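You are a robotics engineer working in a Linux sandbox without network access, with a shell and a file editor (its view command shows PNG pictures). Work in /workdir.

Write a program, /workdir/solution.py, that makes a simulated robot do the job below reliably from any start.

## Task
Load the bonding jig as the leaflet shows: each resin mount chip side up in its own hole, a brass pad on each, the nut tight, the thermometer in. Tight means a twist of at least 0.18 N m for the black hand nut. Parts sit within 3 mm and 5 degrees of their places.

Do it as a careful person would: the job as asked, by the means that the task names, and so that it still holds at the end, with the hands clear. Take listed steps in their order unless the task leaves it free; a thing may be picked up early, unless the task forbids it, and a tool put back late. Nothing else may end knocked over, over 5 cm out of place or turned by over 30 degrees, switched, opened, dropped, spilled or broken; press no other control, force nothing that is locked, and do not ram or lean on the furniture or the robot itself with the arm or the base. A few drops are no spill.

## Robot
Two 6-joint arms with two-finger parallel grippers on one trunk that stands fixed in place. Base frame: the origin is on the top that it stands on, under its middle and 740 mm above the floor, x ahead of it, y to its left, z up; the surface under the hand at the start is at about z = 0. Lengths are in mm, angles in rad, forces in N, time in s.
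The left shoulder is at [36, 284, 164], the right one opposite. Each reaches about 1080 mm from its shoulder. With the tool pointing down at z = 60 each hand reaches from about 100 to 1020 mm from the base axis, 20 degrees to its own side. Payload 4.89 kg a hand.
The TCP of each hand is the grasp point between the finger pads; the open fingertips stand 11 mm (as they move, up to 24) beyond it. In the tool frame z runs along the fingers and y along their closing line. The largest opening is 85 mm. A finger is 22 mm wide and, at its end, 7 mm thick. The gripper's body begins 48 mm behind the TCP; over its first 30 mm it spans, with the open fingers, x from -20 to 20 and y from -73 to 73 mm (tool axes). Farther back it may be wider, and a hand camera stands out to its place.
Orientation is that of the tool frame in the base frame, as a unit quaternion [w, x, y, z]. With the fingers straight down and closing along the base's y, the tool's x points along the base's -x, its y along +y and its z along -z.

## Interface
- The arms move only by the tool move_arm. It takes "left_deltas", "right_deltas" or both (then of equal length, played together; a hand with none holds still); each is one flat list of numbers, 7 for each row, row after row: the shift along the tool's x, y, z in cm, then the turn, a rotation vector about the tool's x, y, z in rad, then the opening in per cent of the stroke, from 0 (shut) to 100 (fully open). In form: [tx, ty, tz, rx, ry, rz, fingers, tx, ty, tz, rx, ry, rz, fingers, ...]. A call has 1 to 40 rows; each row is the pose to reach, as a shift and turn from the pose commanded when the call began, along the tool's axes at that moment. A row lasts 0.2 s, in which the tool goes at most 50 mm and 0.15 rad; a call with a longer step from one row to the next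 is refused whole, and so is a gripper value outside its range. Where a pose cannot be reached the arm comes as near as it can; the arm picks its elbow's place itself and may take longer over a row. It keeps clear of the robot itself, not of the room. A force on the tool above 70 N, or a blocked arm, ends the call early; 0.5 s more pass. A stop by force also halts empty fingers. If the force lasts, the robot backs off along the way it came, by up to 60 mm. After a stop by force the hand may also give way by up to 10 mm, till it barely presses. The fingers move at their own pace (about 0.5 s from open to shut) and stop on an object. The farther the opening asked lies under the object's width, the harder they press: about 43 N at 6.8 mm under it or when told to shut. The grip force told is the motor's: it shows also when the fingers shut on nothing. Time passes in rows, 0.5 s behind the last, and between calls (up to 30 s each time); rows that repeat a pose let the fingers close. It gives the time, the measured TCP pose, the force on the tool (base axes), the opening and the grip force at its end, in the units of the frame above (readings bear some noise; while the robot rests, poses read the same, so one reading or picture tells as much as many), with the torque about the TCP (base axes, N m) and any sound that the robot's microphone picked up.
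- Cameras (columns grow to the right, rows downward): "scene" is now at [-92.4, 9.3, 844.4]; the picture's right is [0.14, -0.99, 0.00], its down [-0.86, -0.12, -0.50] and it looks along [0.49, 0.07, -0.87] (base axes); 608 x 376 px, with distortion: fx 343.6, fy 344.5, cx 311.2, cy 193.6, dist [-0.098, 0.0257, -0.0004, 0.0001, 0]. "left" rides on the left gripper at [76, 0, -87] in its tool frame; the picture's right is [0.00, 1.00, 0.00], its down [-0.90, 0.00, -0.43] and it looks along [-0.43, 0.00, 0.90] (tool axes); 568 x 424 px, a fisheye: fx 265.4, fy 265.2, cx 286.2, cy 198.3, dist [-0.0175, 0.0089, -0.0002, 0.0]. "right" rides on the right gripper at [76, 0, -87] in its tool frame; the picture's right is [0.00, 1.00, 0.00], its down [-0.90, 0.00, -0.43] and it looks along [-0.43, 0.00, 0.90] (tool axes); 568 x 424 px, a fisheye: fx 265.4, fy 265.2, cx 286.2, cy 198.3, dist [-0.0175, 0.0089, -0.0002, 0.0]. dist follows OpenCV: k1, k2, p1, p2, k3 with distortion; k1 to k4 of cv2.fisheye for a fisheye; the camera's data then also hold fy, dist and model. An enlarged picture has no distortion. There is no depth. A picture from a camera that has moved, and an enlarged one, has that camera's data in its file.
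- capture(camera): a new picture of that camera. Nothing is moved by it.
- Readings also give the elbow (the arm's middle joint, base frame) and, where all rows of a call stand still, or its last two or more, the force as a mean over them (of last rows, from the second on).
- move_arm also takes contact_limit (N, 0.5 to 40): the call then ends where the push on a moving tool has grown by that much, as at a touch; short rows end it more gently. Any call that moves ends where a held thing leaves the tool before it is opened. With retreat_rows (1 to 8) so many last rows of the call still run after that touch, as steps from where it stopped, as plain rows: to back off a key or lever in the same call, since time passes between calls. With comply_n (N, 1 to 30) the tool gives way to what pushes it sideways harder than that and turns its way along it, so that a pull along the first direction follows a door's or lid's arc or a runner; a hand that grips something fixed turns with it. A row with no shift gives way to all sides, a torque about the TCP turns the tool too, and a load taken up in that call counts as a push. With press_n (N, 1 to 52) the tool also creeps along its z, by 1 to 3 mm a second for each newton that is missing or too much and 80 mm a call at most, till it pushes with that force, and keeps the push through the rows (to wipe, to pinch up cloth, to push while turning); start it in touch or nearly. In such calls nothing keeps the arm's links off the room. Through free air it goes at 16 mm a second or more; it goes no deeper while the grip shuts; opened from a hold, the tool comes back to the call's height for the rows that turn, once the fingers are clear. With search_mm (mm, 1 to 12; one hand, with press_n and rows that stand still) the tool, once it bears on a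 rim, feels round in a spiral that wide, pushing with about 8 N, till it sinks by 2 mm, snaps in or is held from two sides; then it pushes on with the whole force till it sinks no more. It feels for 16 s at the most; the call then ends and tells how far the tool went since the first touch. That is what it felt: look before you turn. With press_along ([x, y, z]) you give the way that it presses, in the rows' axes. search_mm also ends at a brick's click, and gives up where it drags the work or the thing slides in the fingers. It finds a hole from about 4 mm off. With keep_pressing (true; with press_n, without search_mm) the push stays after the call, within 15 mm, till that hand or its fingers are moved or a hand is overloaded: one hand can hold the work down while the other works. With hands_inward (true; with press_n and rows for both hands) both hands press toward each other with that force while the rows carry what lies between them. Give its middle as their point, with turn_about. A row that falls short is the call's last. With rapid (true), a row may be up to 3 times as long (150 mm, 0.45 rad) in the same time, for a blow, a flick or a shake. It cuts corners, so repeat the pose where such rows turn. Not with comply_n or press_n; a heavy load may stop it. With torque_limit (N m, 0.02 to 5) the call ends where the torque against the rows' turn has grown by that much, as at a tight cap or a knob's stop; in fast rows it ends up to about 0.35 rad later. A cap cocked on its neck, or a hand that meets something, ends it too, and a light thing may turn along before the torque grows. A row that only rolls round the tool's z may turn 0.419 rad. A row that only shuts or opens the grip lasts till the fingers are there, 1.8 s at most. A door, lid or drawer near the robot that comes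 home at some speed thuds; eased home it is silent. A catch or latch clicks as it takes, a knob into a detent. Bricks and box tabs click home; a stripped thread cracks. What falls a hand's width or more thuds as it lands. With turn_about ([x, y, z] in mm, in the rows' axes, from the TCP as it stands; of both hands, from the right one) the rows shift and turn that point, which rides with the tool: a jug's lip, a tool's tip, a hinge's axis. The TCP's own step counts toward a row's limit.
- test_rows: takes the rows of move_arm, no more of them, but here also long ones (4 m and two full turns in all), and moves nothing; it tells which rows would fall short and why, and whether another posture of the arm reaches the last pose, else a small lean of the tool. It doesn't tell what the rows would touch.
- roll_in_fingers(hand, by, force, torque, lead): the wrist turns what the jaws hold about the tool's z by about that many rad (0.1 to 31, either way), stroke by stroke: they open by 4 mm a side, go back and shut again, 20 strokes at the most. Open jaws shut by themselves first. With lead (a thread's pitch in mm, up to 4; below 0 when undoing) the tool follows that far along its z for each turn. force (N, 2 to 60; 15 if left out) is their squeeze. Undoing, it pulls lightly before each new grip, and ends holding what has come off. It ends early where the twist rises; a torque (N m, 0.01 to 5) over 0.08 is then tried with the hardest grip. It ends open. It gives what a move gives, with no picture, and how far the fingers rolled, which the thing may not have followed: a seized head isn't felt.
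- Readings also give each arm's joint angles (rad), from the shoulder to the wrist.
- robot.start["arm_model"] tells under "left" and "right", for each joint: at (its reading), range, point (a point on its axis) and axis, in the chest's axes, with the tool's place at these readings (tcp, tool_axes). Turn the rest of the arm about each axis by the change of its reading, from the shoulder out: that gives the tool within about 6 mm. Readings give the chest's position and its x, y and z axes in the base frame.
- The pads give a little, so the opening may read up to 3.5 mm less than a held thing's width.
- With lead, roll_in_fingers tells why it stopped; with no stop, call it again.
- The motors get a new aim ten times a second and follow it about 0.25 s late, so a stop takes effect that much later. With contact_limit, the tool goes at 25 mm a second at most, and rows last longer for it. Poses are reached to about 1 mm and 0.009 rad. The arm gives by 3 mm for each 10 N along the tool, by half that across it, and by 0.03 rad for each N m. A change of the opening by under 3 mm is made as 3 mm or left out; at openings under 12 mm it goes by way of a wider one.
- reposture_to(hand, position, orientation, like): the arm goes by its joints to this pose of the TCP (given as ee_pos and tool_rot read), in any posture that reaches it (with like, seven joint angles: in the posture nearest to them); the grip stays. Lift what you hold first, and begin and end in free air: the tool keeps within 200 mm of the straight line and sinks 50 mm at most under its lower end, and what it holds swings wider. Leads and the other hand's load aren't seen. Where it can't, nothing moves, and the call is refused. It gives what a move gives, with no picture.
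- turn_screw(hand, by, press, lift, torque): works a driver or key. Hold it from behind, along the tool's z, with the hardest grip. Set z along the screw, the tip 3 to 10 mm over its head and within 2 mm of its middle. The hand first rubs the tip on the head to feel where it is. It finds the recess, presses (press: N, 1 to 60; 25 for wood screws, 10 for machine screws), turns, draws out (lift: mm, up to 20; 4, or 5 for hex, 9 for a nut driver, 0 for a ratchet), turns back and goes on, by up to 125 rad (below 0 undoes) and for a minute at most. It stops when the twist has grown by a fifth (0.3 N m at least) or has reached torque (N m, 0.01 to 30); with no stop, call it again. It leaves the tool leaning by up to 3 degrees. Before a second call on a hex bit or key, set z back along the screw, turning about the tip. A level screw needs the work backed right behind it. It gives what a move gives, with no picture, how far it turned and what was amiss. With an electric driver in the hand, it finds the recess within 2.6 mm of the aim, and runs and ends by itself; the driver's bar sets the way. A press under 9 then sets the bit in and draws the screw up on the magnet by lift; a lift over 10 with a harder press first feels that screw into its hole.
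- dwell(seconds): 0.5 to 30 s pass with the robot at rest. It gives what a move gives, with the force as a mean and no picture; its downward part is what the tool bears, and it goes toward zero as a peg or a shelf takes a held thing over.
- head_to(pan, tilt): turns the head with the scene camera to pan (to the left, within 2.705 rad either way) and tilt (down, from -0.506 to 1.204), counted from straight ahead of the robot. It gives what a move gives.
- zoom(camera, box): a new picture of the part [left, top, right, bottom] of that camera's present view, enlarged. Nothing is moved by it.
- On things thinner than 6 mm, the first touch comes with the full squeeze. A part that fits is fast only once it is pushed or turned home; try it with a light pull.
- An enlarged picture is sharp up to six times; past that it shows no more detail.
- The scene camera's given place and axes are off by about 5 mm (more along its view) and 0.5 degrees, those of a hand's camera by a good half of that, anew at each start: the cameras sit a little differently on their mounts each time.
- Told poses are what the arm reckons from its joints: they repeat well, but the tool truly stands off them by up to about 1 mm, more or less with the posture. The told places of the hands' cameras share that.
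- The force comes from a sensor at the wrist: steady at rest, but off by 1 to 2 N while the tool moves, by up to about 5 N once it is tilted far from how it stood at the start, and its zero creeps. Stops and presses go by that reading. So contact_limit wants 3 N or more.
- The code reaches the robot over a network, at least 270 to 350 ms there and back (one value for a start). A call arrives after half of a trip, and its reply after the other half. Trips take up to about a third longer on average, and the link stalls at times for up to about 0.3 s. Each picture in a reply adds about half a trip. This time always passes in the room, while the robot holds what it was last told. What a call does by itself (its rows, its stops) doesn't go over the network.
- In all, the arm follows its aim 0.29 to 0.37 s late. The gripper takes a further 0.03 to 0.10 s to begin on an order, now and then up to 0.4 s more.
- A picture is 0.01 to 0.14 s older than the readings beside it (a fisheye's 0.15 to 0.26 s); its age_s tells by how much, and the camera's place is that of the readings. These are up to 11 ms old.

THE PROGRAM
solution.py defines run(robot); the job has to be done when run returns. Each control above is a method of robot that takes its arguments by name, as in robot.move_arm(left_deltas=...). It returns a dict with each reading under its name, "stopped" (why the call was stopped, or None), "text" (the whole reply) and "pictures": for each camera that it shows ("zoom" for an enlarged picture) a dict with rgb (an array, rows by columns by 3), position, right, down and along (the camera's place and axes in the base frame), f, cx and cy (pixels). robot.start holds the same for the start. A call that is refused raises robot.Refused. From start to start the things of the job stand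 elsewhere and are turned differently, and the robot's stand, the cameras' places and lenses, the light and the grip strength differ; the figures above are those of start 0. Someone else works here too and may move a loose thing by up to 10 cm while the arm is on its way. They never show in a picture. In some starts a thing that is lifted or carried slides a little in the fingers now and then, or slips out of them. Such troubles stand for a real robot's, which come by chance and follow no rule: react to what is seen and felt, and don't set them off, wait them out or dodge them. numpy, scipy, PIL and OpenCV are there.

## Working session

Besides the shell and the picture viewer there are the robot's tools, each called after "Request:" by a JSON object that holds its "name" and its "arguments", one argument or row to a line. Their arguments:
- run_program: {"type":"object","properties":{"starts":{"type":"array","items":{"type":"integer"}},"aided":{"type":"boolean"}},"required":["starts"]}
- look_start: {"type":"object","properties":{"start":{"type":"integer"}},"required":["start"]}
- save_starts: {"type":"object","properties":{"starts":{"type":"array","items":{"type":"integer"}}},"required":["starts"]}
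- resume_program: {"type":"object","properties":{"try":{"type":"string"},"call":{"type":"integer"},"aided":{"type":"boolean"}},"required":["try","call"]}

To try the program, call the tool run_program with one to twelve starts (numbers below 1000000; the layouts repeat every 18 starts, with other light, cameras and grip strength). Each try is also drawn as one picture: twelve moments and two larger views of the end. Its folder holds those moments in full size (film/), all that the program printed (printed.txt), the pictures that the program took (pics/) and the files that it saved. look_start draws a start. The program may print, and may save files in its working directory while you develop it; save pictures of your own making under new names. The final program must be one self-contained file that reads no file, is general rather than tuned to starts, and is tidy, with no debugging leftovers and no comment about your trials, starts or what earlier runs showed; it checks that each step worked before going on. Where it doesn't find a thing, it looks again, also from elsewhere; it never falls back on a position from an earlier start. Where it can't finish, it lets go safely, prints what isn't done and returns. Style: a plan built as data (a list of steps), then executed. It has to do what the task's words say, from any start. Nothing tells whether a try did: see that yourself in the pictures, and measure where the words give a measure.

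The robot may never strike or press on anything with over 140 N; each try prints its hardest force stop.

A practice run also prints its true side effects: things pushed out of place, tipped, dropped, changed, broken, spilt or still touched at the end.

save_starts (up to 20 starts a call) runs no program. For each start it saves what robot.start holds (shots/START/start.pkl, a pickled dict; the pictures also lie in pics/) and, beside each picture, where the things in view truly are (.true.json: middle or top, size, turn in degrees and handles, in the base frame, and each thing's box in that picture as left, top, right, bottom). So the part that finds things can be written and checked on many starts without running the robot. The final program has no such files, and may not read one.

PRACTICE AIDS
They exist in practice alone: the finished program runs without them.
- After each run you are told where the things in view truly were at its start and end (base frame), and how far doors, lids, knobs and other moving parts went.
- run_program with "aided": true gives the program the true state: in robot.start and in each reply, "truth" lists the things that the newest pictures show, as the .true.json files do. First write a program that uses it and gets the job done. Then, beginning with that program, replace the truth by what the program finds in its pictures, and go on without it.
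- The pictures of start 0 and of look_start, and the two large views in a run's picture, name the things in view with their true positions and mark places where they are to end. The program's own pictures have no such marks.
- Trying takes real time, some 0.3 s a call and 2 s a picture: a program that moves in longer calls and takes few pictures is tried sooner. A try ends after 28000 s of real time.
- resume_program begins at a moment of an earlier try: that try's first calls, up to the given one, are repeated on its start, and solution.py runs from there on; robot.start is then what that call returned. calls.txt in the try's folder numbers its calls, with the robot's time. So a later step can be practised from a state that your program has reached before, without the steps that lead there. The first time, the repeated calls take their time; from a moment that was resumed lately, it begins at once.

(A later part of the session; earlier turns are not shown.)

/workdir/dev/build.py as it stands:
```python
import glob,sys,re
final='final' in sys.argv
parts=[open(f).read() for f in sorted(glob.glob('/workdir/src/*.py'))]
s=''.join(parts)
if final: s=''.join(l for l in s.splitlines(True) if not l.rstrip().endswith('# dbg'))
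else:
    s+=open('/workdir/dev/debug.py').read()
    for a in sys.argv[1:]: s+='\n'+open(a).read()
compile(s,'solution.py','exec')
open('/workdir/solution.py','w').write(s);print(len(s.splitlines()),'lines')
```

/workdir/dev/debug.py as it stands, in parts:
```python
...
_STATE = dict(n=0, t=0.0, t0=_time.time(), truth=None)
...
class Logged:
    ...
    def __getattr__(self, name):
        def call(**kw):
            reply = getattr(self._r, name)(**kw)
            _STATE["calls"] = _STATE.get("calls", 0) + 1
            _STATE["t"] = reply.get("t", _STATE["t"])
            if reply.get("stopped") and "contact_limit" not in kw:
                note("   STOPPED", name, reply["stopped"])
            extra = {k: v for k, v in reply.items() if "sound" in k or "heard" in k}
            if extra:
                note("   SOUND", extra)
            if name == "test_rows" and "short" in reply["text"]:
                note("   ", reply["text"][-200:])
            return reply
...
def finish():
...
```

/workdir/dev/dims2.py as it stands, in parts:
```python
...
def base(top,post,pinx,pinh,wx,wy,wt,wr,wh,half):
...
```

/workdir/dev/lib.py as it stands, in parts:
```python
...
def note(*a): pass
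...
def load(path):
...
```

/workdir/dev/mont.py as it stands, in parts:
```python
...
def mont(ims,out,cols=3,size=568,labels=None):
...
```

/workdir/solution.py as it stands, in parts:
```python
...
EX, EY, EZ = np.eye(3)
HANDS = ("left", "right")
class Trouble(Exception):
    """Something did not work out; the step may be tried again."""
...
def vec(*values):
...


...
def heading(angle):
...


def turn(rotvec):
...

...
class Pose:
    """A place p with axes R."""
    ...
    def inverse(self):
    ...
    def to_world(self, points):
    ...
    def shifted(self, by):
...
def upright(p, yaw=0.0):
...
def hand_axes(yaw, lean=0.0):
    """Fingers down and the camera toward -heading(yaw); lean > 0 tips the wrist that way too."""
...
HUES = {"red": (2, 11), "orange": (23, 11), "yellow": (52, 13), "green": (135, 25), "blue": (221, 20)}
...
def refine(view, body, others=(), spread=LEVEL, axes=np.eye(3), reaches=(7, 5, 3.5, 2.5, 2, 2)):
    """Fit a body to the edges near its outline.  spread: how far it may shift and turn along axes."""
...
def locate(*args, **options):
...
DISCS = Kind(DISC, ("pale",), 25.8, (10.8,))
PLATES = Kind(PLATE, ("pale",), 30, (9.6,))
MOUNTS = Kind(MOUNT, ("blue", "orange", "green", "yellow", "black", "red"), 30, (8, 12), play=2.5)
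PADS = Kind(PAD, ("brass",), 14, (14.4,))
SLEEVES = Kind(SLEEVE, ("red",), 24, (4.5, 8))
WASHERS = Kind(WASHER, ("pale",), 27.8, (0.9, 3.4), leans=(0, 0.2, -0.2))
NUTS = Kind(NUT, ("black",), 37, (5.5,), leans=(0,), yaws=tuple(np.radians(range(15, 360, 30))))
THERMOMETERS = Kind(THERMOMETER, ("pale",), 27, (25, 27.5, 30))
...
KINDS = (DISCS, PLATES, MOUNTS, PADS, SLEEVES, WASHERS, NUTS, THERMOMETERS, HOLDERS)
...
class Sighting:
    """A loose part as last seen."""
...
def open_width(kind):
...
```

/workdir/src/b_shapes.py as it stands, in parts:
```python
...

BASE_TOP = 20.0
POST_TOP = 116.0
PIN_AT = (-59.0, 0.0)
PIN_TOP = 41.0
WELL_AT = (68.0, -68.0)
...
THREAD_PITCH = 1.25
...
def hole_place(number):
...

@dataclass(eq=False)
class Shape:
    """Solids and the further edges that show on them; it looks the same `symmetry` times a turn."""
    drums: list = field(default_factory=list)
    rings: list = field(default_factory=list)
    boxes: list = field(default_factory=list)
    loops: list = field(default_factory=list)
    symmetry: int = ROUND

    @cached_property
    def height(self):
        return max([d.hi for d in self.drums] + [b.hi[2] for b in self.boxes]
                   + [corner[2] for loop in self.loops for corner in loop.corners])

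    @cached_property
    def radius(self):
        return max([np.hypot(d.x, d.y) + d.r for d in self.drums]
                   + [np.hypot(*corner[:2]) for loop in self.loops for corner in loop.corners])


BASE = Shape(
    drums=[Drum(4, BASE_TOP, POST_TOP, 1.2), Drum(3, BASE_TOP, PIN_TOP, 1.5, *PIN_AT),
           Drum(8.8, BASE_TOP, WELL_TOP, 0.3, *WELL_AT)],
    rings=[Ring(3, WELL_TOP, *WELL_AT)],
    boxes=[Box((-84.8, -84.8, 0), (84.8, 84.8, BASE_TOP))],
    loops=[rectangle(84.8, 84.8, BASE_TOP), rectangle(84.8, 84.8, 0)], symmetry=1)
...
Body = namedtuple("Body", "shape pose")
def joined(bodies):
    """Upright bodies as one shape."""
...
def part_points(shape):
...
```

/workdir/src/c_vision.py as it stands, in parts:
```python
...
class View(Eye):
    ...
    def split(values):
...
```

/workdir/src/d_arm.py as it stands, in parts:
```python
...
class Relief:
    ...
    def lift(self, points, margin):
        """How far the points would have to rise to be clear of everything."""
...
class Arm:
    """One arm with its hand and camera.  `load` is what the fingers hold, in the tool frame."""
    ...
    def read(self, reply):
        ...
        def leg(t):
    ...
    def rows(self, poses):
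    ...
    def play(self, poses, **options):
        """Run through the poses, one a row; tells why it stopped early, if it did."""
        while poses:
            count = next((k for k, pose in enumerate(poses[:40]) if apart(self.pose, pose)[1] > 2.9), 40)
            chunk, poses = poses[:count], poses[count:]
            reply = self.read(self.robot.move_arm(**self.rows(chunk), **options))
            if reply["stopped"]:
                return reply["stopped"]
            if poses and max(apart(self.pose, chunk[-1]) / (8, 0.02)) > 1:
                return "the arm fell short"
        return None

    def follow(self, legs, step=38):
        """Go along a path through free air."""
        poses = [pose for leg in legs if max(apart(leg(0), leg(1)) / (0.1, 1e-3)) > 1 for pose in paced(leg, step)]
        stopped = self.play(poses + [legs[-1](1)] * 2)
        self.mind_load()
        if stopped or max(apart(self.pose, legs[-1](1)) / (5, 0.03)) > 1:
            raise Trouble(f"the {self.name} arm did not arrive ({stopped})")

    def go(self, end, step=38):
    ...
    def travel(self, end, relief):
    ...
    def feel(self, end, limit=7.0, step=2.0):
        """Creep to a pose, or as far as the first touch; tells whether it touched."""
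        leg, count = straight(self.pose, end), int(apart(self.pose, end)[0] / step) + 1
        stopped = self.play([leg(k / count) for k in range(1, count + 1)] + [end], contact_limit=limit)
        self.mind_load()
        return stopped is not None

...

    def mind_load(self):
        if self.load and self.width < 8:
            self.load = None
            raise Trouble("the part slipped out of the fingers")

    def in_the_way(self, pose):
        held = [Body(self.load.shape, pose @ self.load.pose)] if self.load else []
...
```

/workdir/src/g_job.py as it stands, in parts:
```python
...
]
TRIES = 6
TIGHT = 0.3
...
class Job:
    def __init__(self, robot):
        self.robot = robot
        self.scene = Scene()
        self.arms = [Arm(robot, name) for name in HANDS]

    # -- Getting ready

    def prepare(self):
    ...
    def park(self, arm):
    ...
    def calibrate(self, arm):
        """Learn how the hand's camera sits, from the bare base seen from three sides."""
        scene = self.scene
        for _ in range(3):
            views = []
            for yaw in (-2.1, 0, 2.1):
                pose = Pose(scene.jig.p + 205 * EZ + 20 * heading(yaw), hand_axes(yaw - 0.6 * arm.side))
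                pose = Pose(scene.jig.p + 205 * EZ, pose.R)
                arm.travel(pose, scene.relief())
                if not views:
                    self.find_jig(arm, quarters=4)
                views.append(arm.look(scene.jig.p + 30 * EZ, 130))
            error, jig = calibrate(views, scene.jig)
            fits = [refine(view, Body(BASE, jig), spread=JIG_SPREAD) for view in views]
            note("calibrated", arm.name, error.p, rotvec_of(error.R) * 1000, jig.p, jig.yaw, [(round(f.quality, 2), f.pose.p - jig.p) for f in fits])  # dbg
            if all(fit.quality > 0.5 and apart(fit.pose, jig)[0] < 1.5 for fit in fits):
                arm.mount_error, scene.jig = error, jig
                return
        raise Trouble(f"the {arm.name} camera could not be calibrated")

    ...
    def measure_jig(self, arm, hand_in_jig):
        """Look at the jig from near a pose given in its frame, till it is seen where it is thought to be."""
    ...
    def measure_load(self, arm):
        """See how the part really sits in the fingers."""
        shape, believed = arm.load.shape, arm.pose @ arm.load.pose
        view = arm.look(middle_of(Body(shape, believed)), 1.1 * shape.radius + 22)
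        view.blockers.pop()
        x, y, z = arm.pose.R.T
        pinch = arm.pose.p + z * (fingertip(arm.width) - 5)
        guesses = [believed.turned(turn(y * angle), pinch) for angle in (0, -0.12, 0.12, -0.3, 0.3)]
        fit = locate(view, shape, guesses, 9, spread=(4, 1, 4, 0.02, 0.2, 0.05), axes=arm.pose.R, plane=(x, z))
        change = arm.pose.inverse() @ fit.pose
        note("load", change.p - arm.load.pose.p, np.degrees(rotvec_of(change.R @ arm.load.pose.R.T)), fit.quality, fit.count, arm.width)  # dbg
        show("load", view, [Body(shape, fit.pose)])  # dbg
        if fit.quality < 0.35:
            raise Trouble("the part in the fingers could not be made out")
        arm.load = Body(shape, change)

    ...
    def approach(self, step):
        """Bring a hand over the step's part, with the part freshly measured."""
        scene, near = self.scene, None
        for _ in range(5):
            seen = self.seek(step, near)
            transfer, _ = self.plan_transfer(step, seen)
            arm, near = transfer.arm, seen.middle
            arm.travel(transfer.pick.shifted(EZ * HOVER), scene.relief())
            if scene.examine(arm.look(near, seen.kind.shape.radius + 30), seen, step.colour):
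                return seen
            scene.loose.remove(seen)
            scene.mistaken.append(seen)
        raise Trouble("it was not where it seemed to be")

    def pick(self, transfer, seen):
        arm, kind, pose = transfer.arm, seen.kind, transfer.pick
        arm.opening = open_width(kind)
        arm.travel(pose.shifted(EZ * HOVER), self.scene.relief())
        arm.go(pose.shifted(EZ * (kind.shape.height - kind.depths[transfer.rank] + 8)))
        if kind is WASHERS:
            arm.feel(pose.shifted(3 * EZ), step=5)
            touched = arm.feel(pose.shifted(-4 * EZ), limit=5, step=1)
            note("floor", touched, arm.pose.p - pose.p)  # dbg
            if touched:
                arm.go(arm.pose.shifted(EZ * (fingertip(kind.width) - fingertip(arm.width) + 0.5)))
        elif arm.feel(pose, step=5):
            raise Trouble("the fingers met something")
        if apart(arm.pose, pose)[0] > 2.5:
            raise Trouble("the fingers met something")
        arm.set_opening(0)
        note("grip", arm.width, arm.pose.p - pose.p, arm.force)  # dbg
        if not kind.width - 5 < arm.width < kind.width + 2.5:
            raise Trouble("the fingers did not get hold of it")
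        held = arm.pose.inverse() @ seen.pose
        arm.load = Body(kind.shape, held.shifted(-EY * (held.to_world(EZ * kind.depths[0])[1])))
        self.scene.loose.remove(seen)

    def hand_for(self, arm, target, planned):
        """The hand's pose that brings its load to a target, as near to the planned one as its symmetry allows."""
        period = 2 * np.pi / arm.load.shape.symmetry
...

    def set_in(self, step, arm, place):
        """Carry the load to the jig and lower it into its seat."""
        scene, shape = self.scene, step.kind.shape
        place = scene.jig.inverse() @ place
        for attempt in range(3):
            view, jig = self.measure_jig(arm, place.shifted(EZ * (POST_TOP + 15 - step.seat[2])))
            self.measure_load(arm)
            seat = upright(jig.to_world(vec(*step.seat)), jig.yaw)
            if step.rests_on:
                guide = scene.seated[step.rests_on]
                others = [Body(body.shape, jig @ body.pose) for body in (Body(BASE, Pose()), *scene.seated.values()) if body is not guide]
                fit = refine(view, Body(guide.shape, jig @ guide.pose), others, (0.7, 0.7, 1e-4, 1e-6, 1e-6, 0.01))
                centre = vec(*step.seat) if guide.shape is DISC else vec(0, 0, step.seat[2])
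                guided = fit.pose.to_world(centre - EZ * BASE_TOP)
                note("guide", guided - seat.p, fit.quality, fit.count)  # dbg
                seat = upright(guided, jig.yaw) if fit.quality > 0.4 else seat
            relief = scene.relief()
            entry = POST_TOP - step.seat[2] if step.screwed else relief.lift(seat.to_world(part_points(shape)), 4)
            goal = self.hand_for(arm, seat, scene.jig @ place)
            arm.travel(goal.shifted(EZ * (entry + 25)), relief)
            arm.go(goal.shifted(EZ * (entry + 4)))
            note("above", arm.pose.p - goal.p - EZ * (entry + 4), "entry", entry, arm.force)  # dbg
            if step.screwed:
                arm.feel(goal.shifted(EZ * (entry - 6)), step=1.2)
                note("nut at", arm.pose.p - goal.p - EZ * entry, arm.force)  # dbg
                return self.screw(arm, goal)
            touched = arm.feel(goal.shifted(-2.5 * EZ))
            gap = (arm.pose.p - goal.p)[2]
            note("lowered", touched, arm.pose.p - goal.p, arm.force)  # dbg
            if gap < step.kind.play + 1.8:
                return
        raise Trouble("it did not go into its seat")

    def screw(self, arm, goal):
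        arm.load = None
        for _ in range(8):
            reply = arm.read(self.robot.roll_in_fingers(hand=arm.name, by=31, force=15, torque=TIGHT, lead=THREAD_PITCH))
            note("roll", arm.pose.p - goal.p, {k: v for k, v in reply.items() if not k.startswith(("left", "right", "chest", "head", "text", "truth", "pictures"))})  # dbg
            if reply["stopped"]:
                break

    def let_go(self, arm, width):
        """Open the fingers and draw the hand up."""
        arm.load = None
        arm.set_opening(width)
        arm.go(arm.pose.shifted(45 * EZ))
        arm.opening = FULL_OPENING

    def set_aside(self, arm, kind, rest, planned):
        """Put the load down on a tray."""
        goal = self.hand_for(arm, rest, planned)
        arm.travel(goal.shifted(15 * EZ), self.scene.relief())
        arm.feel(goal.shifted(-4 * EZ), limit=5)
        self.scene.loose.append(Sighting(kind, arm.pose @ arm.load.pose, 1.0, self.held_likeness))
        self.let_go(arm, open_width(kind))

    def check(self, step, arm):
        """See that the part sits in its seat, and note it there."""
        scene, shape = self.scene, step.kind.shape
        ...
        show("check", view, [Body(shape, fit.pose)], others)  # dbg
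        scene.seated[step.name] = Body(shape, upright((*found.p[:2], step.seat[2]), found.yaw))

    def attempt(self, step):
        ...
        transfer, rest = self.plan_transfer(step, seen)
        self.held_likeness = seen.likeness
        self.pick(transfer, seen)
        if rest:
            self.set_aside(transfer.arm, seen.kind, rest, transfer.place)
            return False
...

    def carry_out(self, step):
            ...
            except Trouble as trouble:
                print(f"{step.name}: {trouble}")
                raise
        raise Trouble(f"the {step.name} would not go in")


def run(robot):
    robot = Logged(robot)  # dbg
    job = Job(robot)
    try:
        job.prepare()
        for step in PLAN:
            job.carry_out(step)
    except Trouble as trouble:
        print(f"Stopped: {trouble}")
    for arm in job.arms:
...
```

```bash
cd /workdir && python - <<'E'
import re
p='src/b_shapes.py';s=open(p).read()
s=s.replace("BASE_TOP = 20.0\n","BASE_TOP = 20.0\nBED = 21.0\n")
open(p,'w').write(s)

p='src/d_arm.py';s=open(p).read()
s=s.replace('''            reply = self.read(self.robot.move_arm(**self.rows(chunk), **options))
            if reply["stopped"]:
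''','''            reply = self.read(self.robot.move_arm(**self.rows(chunk), **options))
            if self.load and (self.width < 8 or "left the tool" in (reply["stopped"] or "")):
                self.load = None
                raise Trouble("it slipped out of the fingers")
            if reply["stopped"]:
''')
s=s.replace('''        self.mind_load()
''','')
s=s.replace('''        stopped = self.play([leg(k / count) for k in range(1, count + 1)] + [end], contact_limit=limit)
        return stopped is not None
''','''        return self.play([leg(k / count) for k in range(1, count + 1)] + [end], contact_limit=limit) is not None

    def search(self, width):
        """Press straight down and feel round for a hole."""
        self.play([self.pose] * 2, press_n=9, search_mm=width, press_along=list(self.pose.R.T @ -EZ))
''')
s=s.replace('''    def mind_load(self):
        if self.load and self.width < 8:
            self.load = None
            raise Trouble("the part slipped out of the fingers")

''','')
open(p,'w').write(s)

p='src/g_job.py';s=open(p).read()
a=s.index('@dataclass(eq=False)\nclass Step');b=s.index('TRIES = 6')
s=s[:a]+'''@dataclass(eq=False)
class Step:
    """A part and its seat in the jig's frame.  on_disc: the seat goes by the disc, not by the base."""
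    name: str
    kind: Kind
    colour: str
    seat: tuple
    on_disc: bool = False
    screwed: bool = False


PLAN = [
    Step("locating disc", DISCS, "pale", (0, 0, BED)),
    *[Step(f"{colour} mount", MOUNTS, colour, (*hole_place(k), BED), on_disc=True)
      for k, colour in enumerate(MOUNTS.colours)],
    *[Step(f"pad on the {colour} mount", PADS, "brass", (*hole_place(k), BED + 17), on_disc=True)
      for k, colour in enumerate(MOUNTS.colours)],
    Step("pressure plate", PLATES, "pale", (0, 0, BED + 30)),
    Step("buffer sleeve", SLEEVES, "red", (0, 0, BED + 52)),
    Step("washer", WASHERS, "pale", (0, 0, BED + 68)),
    Step("hand nut", NUTS, "black", (0, 0, BED + 73), screwed=True),
    Step("thermometer", THERMOMETERS, "pale", (*WELL_AT, BED + 1)),
]
'''+s[b:]
s=s.replace('''                pose = Pose(scene.jig.p + 205 * EZ + 20 * heading(yaw), hand_axes(yaw - 0.6 * arm.side))
                pose = Pose(scene.jig.p + 205 * EZ, pose.R)
                arm.travel(pose, scene.relief())
''','''                arm.travel(Pose(scene.jig.p + 205 * EZ, hand_axes(yaw - 0.6 * arm.side)), scene.relief())
''')
s=s.replace("fit = locate(view, shape, guesses, 9, spread","fit = locate(view, shape, guesses, 14, spread")
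s=s.replace("        self.arms = [Arm(robot, name) for name in HANDS]\n","        self.arms = [Arm(robot, name) for name in HANDS]\n        self.held = self.lost_at = None\n")
s=s.replace("        self.scene.loose.remove(seen)\n\n    def hand_for","        self.scene.loose.remove(seen)\n        self.held = seen\n\n    def hand_for")
a=s.index('    def set_in(');b=s.index('    def let_go(')
s=s[:a]+'''    def set_in(self, step, arm, place):
        """Carry the load to the jig and lower it into its seat."""
        scene, shape = self.scene, step.kind.shape
        place = scene.jig.inverse() @ place
        for _ in range(3):
            view, jig = self.measure_jig(arm, place.shifted(EZ * (POST_TOP + 15 - step.seat[2])))
            self.measure_load(arm)
            if step.on_disc:
                stack = Body(joined(scene.seated.values()), jig)
                fit = refine(view, stack, [Body(BASE, jig)], (0.7, 0.7, 1e-4, 1e-6, 1e-6, 0.01))
                note("guide", fit.pose.to_world(vec(*step.seat)) - jig.to_world(vec(*step.seat)), fit.quality, fit.count)  # dbg
                jig = fit.pose if fit.quality > 0.4 else jig
            seat = upright(jig.to_world(vec(*step.seat)), jig.yaw)
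            relief = scene.relief()
            entry = relief.lift(seat.to_world(part_points(shape)), 4)
            goal = self.hand_for(arm, seat, scene.jig @ place)
            arm.travel(goal.shifted(EZ * (entry + 25)), relief)
            arm.go(goal.shifted(EZ * (entry + 10)))
            note("above", arm.pose.p - goal.p - EZ * (entry + 10), "entry", entry, arm.force)  # dbg
            if step.screwed:
                arm.feel(goal.shifted(EZ * (entry - 6)), step=1.2)
                note("nut at", arm.pose.p - goal.p - EZ * entry, arm.force)  # dbg
                return self.screw(arm, goal)
            touched = arm.feel(goal.shifted(-2.5 * EZ), step=3)
            note("lowered", touched, arm.pose.p - goal.p, arm.force)  # dbg
            if (arm.pose.p - goal.p)[2] > step.kind.play + 1.8:
                arm.search(3)
                note("searched", arm.pose.p - goal.p, arm.force)  # dbg
            if (arm.pose.p - goal.p)[2] < step.kind.play + 1.8:
                return
        raise Trouble("it did not go into its seat")

    def screw(self, arm, goal):
        arm.load = None
        for _ in range(8):
            reply = arm.read(self.robot.roll_in_fingers(hand=arm.name, by=31, force=15, torque=TIGHT, lead=THREAD_PITCH))
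            note("roll", arm.pose.p - goal.p, {k: v for k, v in reply.items() if not k.startswith(("left", "right", "chest", "head", "text", "truth", "pictures"))})  # dbg
            if reply["stopped"]:
                break

'''+s[b:]
s=s.replace('''    def set_aside(self, arm, kind, rest, planned):
        """Put the load down on a tray."""
''','''    def set_aside(self, arm, rest, planned):
        """Put the load down on a tray."""
        kind = self.held.kind
''')
s=s.replace("1.0, self.held_likeness))\n","1.0, self.held.likeness))\n        self.held = None\n")
s=s.replace("        self.held_likeness = seen.likeness\n","")
s=s.replace("self.set_aside(transfer.arm, seen.kind, rest, transfer.place)","self.set_aside(transfer.arm, rest, transfer.place)")
s=s.replace("        scene.seated[step.name] = Body(shape, upright((*found.p[:2], step.seat[2]), found.yaw))\n","        scene.seated[step.name] = Body(shape, upright(step.seat, found.yaw))\n")
s=s.replace("        scene, near = self.scene, None\n","        scene, near = self.scene, self.lost_at\n")
s=s.replace('''                print(f"{step.name}: {trouble}")
                raise
''','''                print(f"{step.name}: {trouble}")
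                note("TROUBLE", trouble, self.arms[0].pose.p)  # dbg
                arm = self.arms[0]
                if arm.load:
                    raise
                self.lost_at = arm.pose.p * (1, 1, 0)
                self.let_go(arm, max(arm.width + 8, open_width(step.kind)))
''')
s=s.replace('''            job.carry_out(step)
''','''            job.carry_out(step)
            dump(job)  # dbg
''')
s=s.replace('''        job.prepare()
''','''        job.prepare()
        dump(job)  # dbg
''')
open(p,'w').write(s)

s=open('dev/debug.py').read()
s=s.replace('''            extra = {k: v for k, v in reply.items() if "sound" in k or "heard" in k}
            if extra:
                note("   SOUND", extra)
''','''            extra = {k: v for k, v in reply.items() if not k.startswith(("left_", "right_", "chest", "head")) and k not in ("t", "text", "truth", "pictures", "stopped")}
            if extra and name not in ("test_rows", "roll_in_fingers"):
                note("   EXTRA", extra)
            if "search_mm" in kw:
                note("   SEARCH", reply["stopped"], reply["text"][-300:].replace("\\n", " | "))
''')
s+='''

def dump(job):
    sc, pr = job.scene, lambda p: (p.p, p.R)
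    start = job.robot.start
    slim = {k: v for k, v in start.items() if k not in ("pictures", "truth", "text")}
    slim["pictures"] = {h: dict(start["pictures"][h], rgb=np.zeros(start["pictures"][h]["rgb"].shape[:2] + (0,))) for h in HANDS}
    state = dict(start=slim, jig=pr(sc.jig), leaflet=pr(sc.leaflet), trays=[pr(t) for t in sc.trays],
                 seated={n: pr(b.pose) for n, b in sc.seated.items()},
                 loose=[(KINDS.index(s.kind), pr(s.pose), s.quality, s.likeness) for s in sc.loose],
                 arms=[(a.name, pr(a.mount_error)) for a in job.arms], calls=_STATE.get("calls", 0))
    _os.makedirs("state", exist_ok=True)
    _pickle.dump(state, open("state/%02d_%d.pkl" % (len(sc.seated), state["calls"]), "wb"))


def restore(robot, state):
    now = robot.start
    robot = Logged(robot)
    robot.start = state["start"]
    _STATE["calls"] = state["calls"]
    job = Job(robot)
    sc = job.scene
    sc.jig, sc.leaflet, sc.trays = Pose(*state["jig"]), Pose(*state["leaflet"]), [Pose(*t) for t in state["trays"]]
    sc.seated = {st.name: Body(st.kind.shape, Pose(*state["seated"][st.name])) for st in PLAN if st.name in state["seated"]}
    sc.loose = [Sighting(KINDS[k], Pose(*p), q, l) for k, p, q, l in state["loose"]]
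    job.arms.sort(key=lambda a: a.name != state["arms"][0][0])
    if "left_ee_pos" not in now:
        now = robot.dwell(seconds=0.5)
    for a, (_, e) in zip(job.arms, state["arms"]):
        a.mount_error = Pose(*e)
        a.read(now)
    return job
'''
open('dev/debug.py','w').write(s)
open('dev/resume.py','w').write('''"""python dev/resume.py STATE.pkl [extra.py]: solution.py that goes on from a dumped state."""
import sys,base64,subprocess,pickle
blob=base64.b64encode(open(sys.argv[1],'rb').read()).decode()
open('/tmp/resume_tail.py','w').write(f"""
import base64 as _b64
_SAVED = _pickle.loads(_b64.b64decode("{blob}"))
def before(job): pass
def run(robot):
    job = restore(robot, _SAVED)
    try:
        before(job)
        for step in PLAN:
            if step.name not in job.scene.seated:
                job.carry_out(step)
                dump(job)
    except Trouble as trouble:
        print("Stopped:", trouble)
    for arm in job.arms:
        job.park(arm)
    finish()
""")
subprocess.run(['python','/workdir/dev/build.py','/tmp/resume_tail.py']+sys.argv[2:])
print('call',pickle.load(open(sys.argv[1],'rb'))['calls'])
''')
E
cat > /tmp/mkstate.py <<'E'
exec(open('/workdir/dev/lib.py').read())
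os.chdir('/tmp');exec(open('/workdir/dev/debug.py').read())
class R: start=pickle.load(open('/workdir/shots/0/start.pkl','rb'))
job=Job(R);sc=job.scene
sc.jig=upright((390.7,69.7,0),0.003);sc.leaflet=upright((576.6,122,0),-0.054)
v,bodies,_=load('/workdir/runs/010_start0/dbg/004_survey.pkl')
for b in bodies:
    if b.shape.boxes: sc.trays.append(b.pose);continue
    k=[k for k in KINDS if k.shape.drums==b.shape.drums][0]
    if k in (DISCS,MOUNTS,PADS): continue
    sc.loose.append(Sighting(k,b.pose,.8,{c:float(c in k.colours) for c in [*HUES,'brass','black','pale']}));print(k.colours,b.pose.p)
for st in PLAN[:13]: sc.seated[st.name]=Body(st.kind.shape,Pose(st.seat))
job.arms[0].mount_error=Pose([0.92,2.57,-3.28],turn(vec(-2.05,-1.05,-0.88)/1000))
job.arms[1].mount_error=Pose([0.38,-1.93,-7.22],turn(vec(0.56,0.32,0.29)/1000))
job.arms.reverse();_STATE['calls']=260;dump(job)
E
python /tmp/mkstate.py && cp /tmp/state/13_260.pkl dev/s010_260.pkl && python dev/resume.py dev/s010_260.pkl
```

```text
('pale',) [ 466.24 -118.41    5.44]
('red',) [ 505.87 -225.96    7.16]
('black',) [ 447.43 -254.96    7.17]
('pale',) [ 494.66 -283.23    8.44]
('pale',) [456.2  229.55   6.24]
1522 lines
call 260
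```

Request:
{"name": "resume_program", "arguments": {
  "try": "010_start0",
  "call": 260
}}

```text
start 0: the program crashed; ended at 659 s after 73 calls; force stops 0; side effects: none; picture: runs/011_start0/film.png
truly, at the start (base frame, mm): bonding jig base middle [390.0, 70.0, 58.0], turned -90.0 degrees; white locating disc middle [455.0, 355.0, 21.0], turned -90.0 degrees; red resin mount middle [275.0, 327.0, 18.0], turned 100.0 degrees; black resin mount middle [350.0, 395.0, 18.0], turned -90.0 degrees; yellow resin mount middle [287.0, 245.0, 18.0], turned -90.0 degrees; green resin mount middle [350.0, 245.0, 18.0], turned -90.0 degrees; orange resin mount middle [350.0, 320.0, 18.0], turned -90.0 degrees; blue resin mount middle [291.0, 421.0, 18.0], turned 77.0 degrees; brass pressure pad middle [354.0, -105.0, 23.0], turned -90.0 degrees; brass pressure pad middle [354.0, -180.0, 23.0], turned -90.0 degrees; brass pressure pad middle [354.0, -255.0, 23.0], turned -90.0 degrees; brass pressure pad middle [286.0, -105.0, 23.0], turned -90.0 degrees; brass pressure pad middle [268.0, -162.0, 23.0], turned -56.0 degrees; brass pressure pad middle [286.0, -255.0, 23.0], turned -90.0 degrees; pressure plate middle [465.0, -118.0, 19.0], turned -90.0 degrees; red buffer sleeve middle [505.0, -225.0, 16.0], turned -90.0 degrees
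truly, at the end (base frame, mm): bonding jig base middle [390.0, 70.0, 58.0], turned -90.0 degrees; white locating disc middle [390.0, 71.0, 34.0], turned -90.0 degrees; red resin mount middle [390.0, 23.0, 31.0], turned 56.0 degrees; black resin mount middle [432.0, 47.0, 31.0], turned -122.0 degrees; yellow resin mount middle [432.0, 94.0, 31.0], turned -92.0 degrees; green resin mount middle [391.0, 118.0, 31.0], turned -116.0 degrees; orange resin mount middle [350.0, 95.0, 31.0], turned -89.0 degrees; blue resin mount middle [349.0, 47.0, 31.0], turned 2.0 degrees; brass pressure pad middle [431.0, 48.0, 52.0], turned -106.0 degrees; brass pressure pad middle [390.0, 23.0, 52.0], turned -59.0 degrees; brass pressure pad middle [433.0, 94.0, 52.0], turned -89.0 degrees; brass pressure pad middle [350.0, 95.0, 52.0], turned -90.0 degrees; brass pressure pad middle [349.0, 47.0, 52.0], turned -56.0 degrees; brass pressure pad middle [392.0, 118.0, 52.0], turned -56.0 degrees; pressure plate middle [390.0, 71.0, 61.0], turned -91.0 degrees; red buffer sleeve middle [390.0, 71.0, 80.0], turned -96.0 degrees
pressure plate: it slipped out of the fingers
hand nut: no way to take hold of it
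Traceback (most recent call last):
  File "solution.py", line 1385, in carry_out
    if self.attempt(step):
       ~~~~~~~~~~~~^^^^^^
  File "solution.py", line 1370, in attempt
    seen = self.approach(step)
  File "solution.py", line 1254, in approach
    transfer, _ = self.plan_transfer(step, seen)
                  ~~~~~~~~~~~~~~~~~~^^^^^^^^^^^^
  File "solution.py", line 1246, in plan_transfer
    raise Trouble("no way to take hold of it")
<run_path>.Trouble: no way to take hold of it

During handling of the above exception, another exception occurred:

Traceback (most recent call last):
  File "solution.py", line 1516, in run
    job.carry_out(step)
    ~~~~~~~~~~~~~^^^^^^
  File "solution.py", line 1394, in carry_out
    self.let_go(arm, max(arm.width + 8, open_width(step.kind)))
    ~~~~~~~~~~~^^^^^^^^^^^^^^^^^^^^^^^^^^^^^^^^^^^^^^^^^^^^^^^^
  File "solution.py", line 1338, in let_go
    arm.set_opening(width)
    ~~~~~~~~~~~~~~~^^^^^^^
  File "solution.py", line 768, in set_opening
    self.play([self.pose] * 2)
    ~~~~~~~~~^^^^^^^^^^^^^^^^^
  File "solution.py", line 734, in play
    reply = self.read(self.robot.move_arm(**self.rows(chunk), **options))
                      ~~~~~~~~~~~~~~~~~~~^^^^^^^^^^^^^^^^^^^^^^^^^^^^^^^
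  File "solution.py", line 1455, in call
    reply = getattr(self._r, name)(**kw)
Refused: 109.52941176470588 is not a number from 0 to 100
```

```bash
cd /workdir; grep -v "pic dbg" runs/011_start0/log.txt | cut -c1-330; ls runs/011_start0/state runs/011_start0/dbg | grep -v pkl$ ; ls runs/011_start0/state
```

```text
 260    0.0  608 == pressure plate
 261    0.0  609 transfer right cost 0.725 rank 0 lean 0.000 0.000 roll (0.416 254.641) (0.040 283.778)
 262  510.8  611    EXTRA {"right joints allow a turn about the tool's z of": [3.316, -2.618]}
 263  510.8  612    EXTRA {'1.80 times; it has an f, cx and cy of its own': ''}
 263  510.8  613 examine [465.56,-118.25,7.35] 0.157 0.812
 263  510.8  613    -> [465.45,-118.41,8.00] 0.000 0.770
 264  510.8  614 transfer right cost 0.723 rank 0 lean 0.000 0.000 roll (0.415 254.886) (0.040 283.778)
 265  513.8  615    EXTRA {"right joints allow a turn about the tool's z of": [3.316, -2.618]}
 266  515.6  617    EXTRA {"right joints allow a turn about the tool's z of": [3.316, -2.618]}
 267  517.9  618    EXTRA {"right joints allow a turn about the tool's z of": [3.316, -2.618]}
 268  519.5  621    EXTRA {"right joints allow a turn about the tool's z of": [3.316, -2.618]}
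 268  519.5  621 grip 30.000 [0.25,-0.29,-0.40] [-0.90,-0.20,1.30]
 269  521.8  625    STOPPED move_arm stopped in row 7 (right hand): the held thing left the tool; the commanded pose is now the measured one
 269  521.8  625    EXTRA {"right joints allow a turn about the tool's z of": [3.316, -2.618], 'stopped in row 7 (right hand)': 'the held thing left the tool; the commanded pose is now the measured one'}
 269  521.8  625 TROUBLE it slipped out of the fingers [465.50,-118.50,160.60]
 270  523.5  626    EXTRA {"right joints allow a turn about the tool's z of": [3.316, -2.618]}
 271  525.3  627    EXTRA {"right joints allow a turn about the tool's z of": [3.316, -2.618]}
 271  525.3  627 == pressure plate
 272  528.6  630    EXTRA {"right joints allow a turn about the tool's z of": [2.618, -3.316]}
 273  528.6  631    EXTRA {'1.08 times; it has an f, cx and cy of its own': ''}
 273  528.6  639 survey [465.50,-118.50,0] ((pale 14 [456,230,6] 0.800) (pale 62 [465,-120,6] 0.850) (red 12 [506,-226,7] 0.890) (pale 14 [496,-284,7] 0.740) (pale 14 [449,-237,8] 0.540) (brass 18 [431,76,66] 0.530))
 274  528.6  646 transfer right cost 0.736 rank 0 lean 0.000 0.000 roll (-0.367 253.835) (-0.745 283.778)
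 275  540.8  648    EXTRA {"right joints allow a turn about the tool's z of": [2.618, -3.316]}
 276  540.8  649    EXTRA {'1.82 times; it has an f, cx and cy of its own': ''}
 276  540.8  650 examine [465.85,-119.85,6.98] 0.464 0.748
 276  540.8  650    -> [465.52,-120.01,8.00] 0.000 0.674
 277  540.8  651 transfer right cost 0.737 rank 0 lean 0.000 0.000 roll (-0.366 254.435) (-0.745 283.778)
 278  543.7  652    EXTRA {"right joints allow a turn about the tool's z of": [2.618, -3.316]}
 279  545.4  654    EXTRA {"right joints allow a turn about the tool's z of": [2.618, -3.316]}
 280  547.6  656    EXTRA {"right joints allow a turn about the tool's z of": [2.618, -3.316]}
 281  549.1  659    EXTRA {"right joints allow a turn about the tool's z of": [2.618, -3.316]}
 281  549.1  659 grip 30.000 [-0.02,0.61,0.50] [-0.50,0,1.60]
 282  554.2  669    EXTRA {"right joints allow a turn about the tool's z of": [2.269, -3.665]}
 283  554.2  671    EXTRA {'0.79 times; it has an f, cx and cy of its own': ''}
 283  554.2  671 jig [390.97,69.83,0.26] -0.003 [-0.34,0.35,0] 0.720 734
 284  554.2  673    EXTRA {'1.00 times; it has an f, cx and cy of its own': ''}
 284  554.2  673 load [0.36,-0.63,-0.10] [0.06,0.03,-0.17] 0.720 256 30.000
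 285  558.1  677    EXTRA {"right joints allow a turn about the tool's z of": [2.269, -3.665]}
 286  559.6  680    EXTRA {"right joints allow a turn about the tool's z of": [2.269, -3.665]}
 286  559.6  680 above [-0.21,-0.39,0.10] entry 64.736 [-0.40,-0.60,-1.70]
 287  566.0  697    EXTRA {"right joints allow a turn about the tool's z of": [2.269, -3.665]}
 287  566.0  697 lowered False [-0.11,0.11,-1.26] [-1.40,0.10,1.50]
 288  568.0  705    EXTRA {"right joints allow a turn about the tool's z of": [2.269, -3.665]}
 289  569.8  707    EXTRA {"right joints allow a turn about the tool's z of": [2.269, -3.665]}
 290  571.8  709    EXTRA {"right joints allow a turn about the tool's z of": [2.269, -3.665]}
 291  571.8  710    EXTRA {'1.42 times; it has an f, cx and cy of its own': ''}
 291  571.8  711 jig [390.94,69.75,-0.54] -0.004 [-2.53,0.88,0] 0.695 800
 291  571.8  711 check [0.01,0.11,-0.52] 0.298 -0.203 0.853 262
 291  571.8  711 == buffer sleeve
 292  571.8  712 transfer right cost 0.700 rank 0 lean 0.000 0.000 roll (-0.131 243.387) (-0.752 280.015)
 293  577.3  717    EXTRA {"right joints allow a turn about the tool's z of": [2.793, -3.142]}
 294  577.3  718    EXTRA {'4.76 times; it has an f, cx and cy of its own': ''}
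 294  577.3  718 examine [505.99,-225.68,7.21] 0.163 0.874
 294  577.3  718    -> [505.62,-225.69,8.00] 0.000 0.832
 295  577.3  720 transfer right cost 0.701 rank 0 lean 0.000 0.000 roll (-0.118 243.613) (-0.752 280.015)
 296  580.3  721    EXTRA {"right joints allow a turn about the tool's z of": [2.793, -3.142]}
 297  582.1  724    EXTRA {"right joints allow a turn about the tool's z of": [2.793, -3.142]}
 298  584.1  726    EXTRA {"right joints allow a turn about the tool's z of": [2.793, -3.142]}
 299  585.6  728    EXTRA {"right joints allow a turn about the tool's z of": [2.793, -3.142]}
 299  585.6  728 grip 23.900 [-0.02,-0.01,0.67] [-1.60,-0.30,0.40]
 300  591.7  739    EXTRA {"right joints allow a turn about the tool's z of": [2.269, -3.665]}
 301  591.7  740    EXTRA {'1.35 times; it has an f, cx and cy of its own': ''}
 301  591.7  741 jig [390.91,69.58,-0.47] -0.003 [-2.68,0.92,0] 0.700 670
 302  591.7  743    EXTRA {'3.84 times; it has an f, cx and cy of its own': ''}
 302  591.7  743 load [-1.18,-0.53,0.51] [-0.03,-0.63,-0.00] 0.733 198 23.600
 303  594.7  746    EXTRA {"right joints allow a turn about the tool's z of": [2.269, -3.665]}
 304  596.3  749    EXTRA {"right joints allow a turn about the tool's z of": [2.269, -3.665]}
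 304  596.3  749 above [0.70,-0.47,-0.11] entry 43.473 [-1,0.70,0.80]
 305  601.4  776    EXTRA {"right joints allow a turn about the tool's z of": [2.269, -3.665], 'stopped in row 20 (right hand)': "the force on the tool changed by as much as was asked; the commanded pose now lies on the row's line, as far along as the tool got"}
 305  601.4  776 lowered True [0.20,0.23,-1.54] [-0.90,-1.10,0.70]
 306  603.0  782    EXTRA {"right joints allow a turn about the tool's z of": [2.269, -3.665]}
 307  604.7  784    EXTRA {"right joints allow a turn about the tool's z of": [2.269, -3.665]}
 308  606.8  786    EXTRA {"right joints allow a turn about the tool's z of": [2.269, -3.665]}
 309  606.8  787    EXTRA {'1.41 times; it has an f, cx and cy of its own': ''}
 309  606.8  787 jig [390.65,69.77,-0.46] -0.003 [-2.18,0.70,0] 0.683 817
 309  606.8  787 check [-0.99,-0.03,0.70] 1.290 0.008 0.883 51
 309  606.8  787 == washer
 310  606.8  788 transfer right cost 1.807 rank 1 lean 0.000 0.000 roll (-1.051 213.214) (-1.013 276.741)
 311  606.8  789 transfer right cost 1.535 rank 1 lean 0.000 0.000 roll (-1.051 213.214) (-0.190 241.728)
 312  613.5  794    EXTRA {"right joints allow a turn about the tool's z of": [1.92, -4.014]}
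 313  613.5  794    EXTRA {'4.62 times; it has an f, cx and cy of its own': ''}
 313  613.5  794 examine [495.94,-284.65,6.08] 0.719 0.805
 313  613.5  795    -> [495.69,-284.10,8.00] 0.000 0.711
 314  613.5  796 transfer right cost 0.744 rank 0 lean 0.000 0.000 roll (-1.048 212.537) (-1.013 277.334)
 315  616.4  797    EXTRA {"right joints allow a turn about the tool's z of": [1.92, -4.014]}
 316  618.2  799    EXTRA {"right joints allow a turn about the tool's z of": [1.92, -4.014]}
 317  619.7  800    EXTRA {"right joints allow a turn about the tool's z of": [1.92, -4.014]}
 318  622.0  803    EXTRA {"right joints allow a turn about the tool's z of": [1.92, -4.014], 'stopped in row 8 (right hand)': "the force on the tool changed by as much as was asked; the commanded pose now lies on the row's line, as far along as the tool got"}
 318  622.0  803 floor True [-0.39,0.50,-2.08]
 319  623.6  806    EXTRA {"right joints allow a turn about the tool's z of": [1.92, -4.014]}
 320  625.2  808    EXTRA {"right joints allow a turn about the tool's z of": [1.92, -4.014]}
 320  625.2  808 grip 28.100 [-0.19,0.30,-0.78] [-0.30,-0.60,1.30]
 321  631.7  817    EXTRA {"right joints allow a turn about the tool's z of": [1.92, -4.014]}
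 322  631.7  818    EXTRA {'1.32 times; it has an f, cx and cy of its own': ''}
 322  631.7  819 jig [390.69,69.70,-0.48] -0.001 [-2.09,0.97,0] 0.697 635
 323  631.7  820    EXTRA {'3.59 times; it has an f, cx and cy of its own': ''}
 323  631.7  820 load [0.50,-0.49,-0.47] [0.05,1.51,-0.02] 0.704 193 28.100
 324  634.6  822    EXTRA {"right joints allow a turn about the tool's z of": [1.92, -4.014]}
 325  636.2  824    EXTRA {"right joints allow a turn about the tool's z of": [1.92, -4.014]}
 325  636.2  824 above [-0.44,-0.07,-0.22] entry 27.480 [0,-0.20,0.60]
 326  640.1  834    EXTRA {"right joints allow a turn about the tool's z of": [1.92, -4.014]}
 326  640.1  834 lowered False [0.06,0.23,0.06] [-1.90,-1.40,5.40]
 327  642.2  843    EXTRA {"right joints allow a turn about the tool's z of": [1.92, -4.014]}
 328  643.9  844    EXTRA {"right joints allow a turn about the tool's z of": [1.92, -4.014]}
 329  645.7  846    EXTRA {"right joints allow a turn about the tool's z of": [1.92, -4.014]}
 330  645.7  847    EXTRA {'1.40 times; it has an f, cx and cy of its own': ''}
 330  645.7  847 jig [390.66,69.81,-0.42] -0.002 [-2.52,1.21,0] 0.686 817
 330  645.7  847 check [-0.10,-0.05,-1.12] 2.931 0.008 0.787 54
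 330  645.7  847 == hand nut
 331  649.7  850    EXTRA {"right joints allow a turn about the tool's z of": [2.618, -3.316]}
 332  649.7  852    EXTRA {'1.09 times; it has an f, cx and cy of its own': ''}
 332  649.7  860 survey [465.50,-118.50,0] ((pale 14 [456,230,6] 0.800) (black 19 [447,-254,8] 0.780) (black 19 [474,69,39] 0.570) (black 19 [309,45,19] 0.560))
 332  649.7  860 TROUBLE no way to take hold of it [485.70,-117.50,290.80]
runs/011_start0/dbg:
001_examine.jpg
002_survey.jpg
003_examine.jpg
004_jig.jpg
005_load.jpg
006_jig.jpg
007_check.jpg
008_examine.jpg
009_jig.jpg
010_load.jpg
011_jig.jpg
012_check.jpg
013_examine.jpg
014_jig.jpg
015_load.jpg
016_jig.jpg
017_check.jpg
018_survey.jpg

runs/011_start0/state:
14_291.pkl
15_309.pkl
16_330.pkl
```

View /workdir/runs/011_start0/film.png

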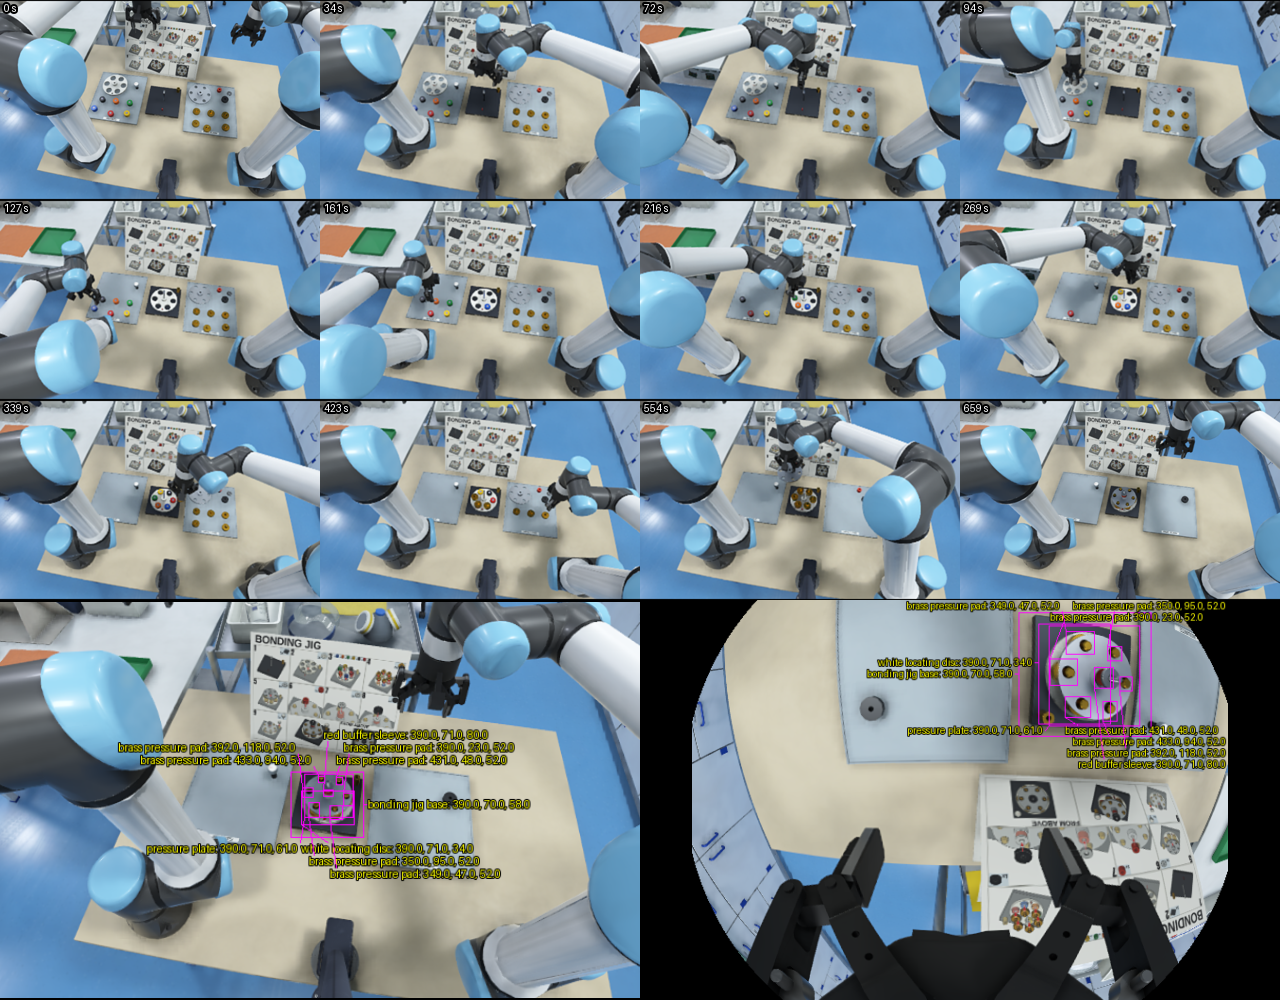

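```bash
cd /workdir && python - <<'E'
s=open('dev/debug.py').read()
a=s.index('            extra = {k');b=s.index('            if "search_mm"')
s=s[:a]+'''            extra = {k: v for k, v in reply.items() if "sound" in k or "heard" in k or "microphone" in k}
            if extra:
                note("   SOUND", extra)
'''+s[b:]
open('dev/debug.py','w').write(s)
E
cat > dev/m.py <<'E'
"""python dev/m.py RUN cols size name... : montage of debug pictures."""
import sys,glob,cv2
sys.path.insert(0,'/workdir/dev')
from mont import mont
run=glob.glob(f'/workdir/runs/{sys.argv[1]}*')[0]
fs=[f for n in sys.argv[4:] for f in sorted(glob.glob(f'{run}/dbg/{n}*.jpg'))]
mont([cv2.imread(f)[...,::-1].copy() for f in fs],'/tmp/m.png',int(sys.argv[2]),int(sys.argv[3]),[f.split('/')[-1] for f in fs])
E
python dev/m.py 011 3 480 002 018 013 015 017 007
```

```text
(no output)
```

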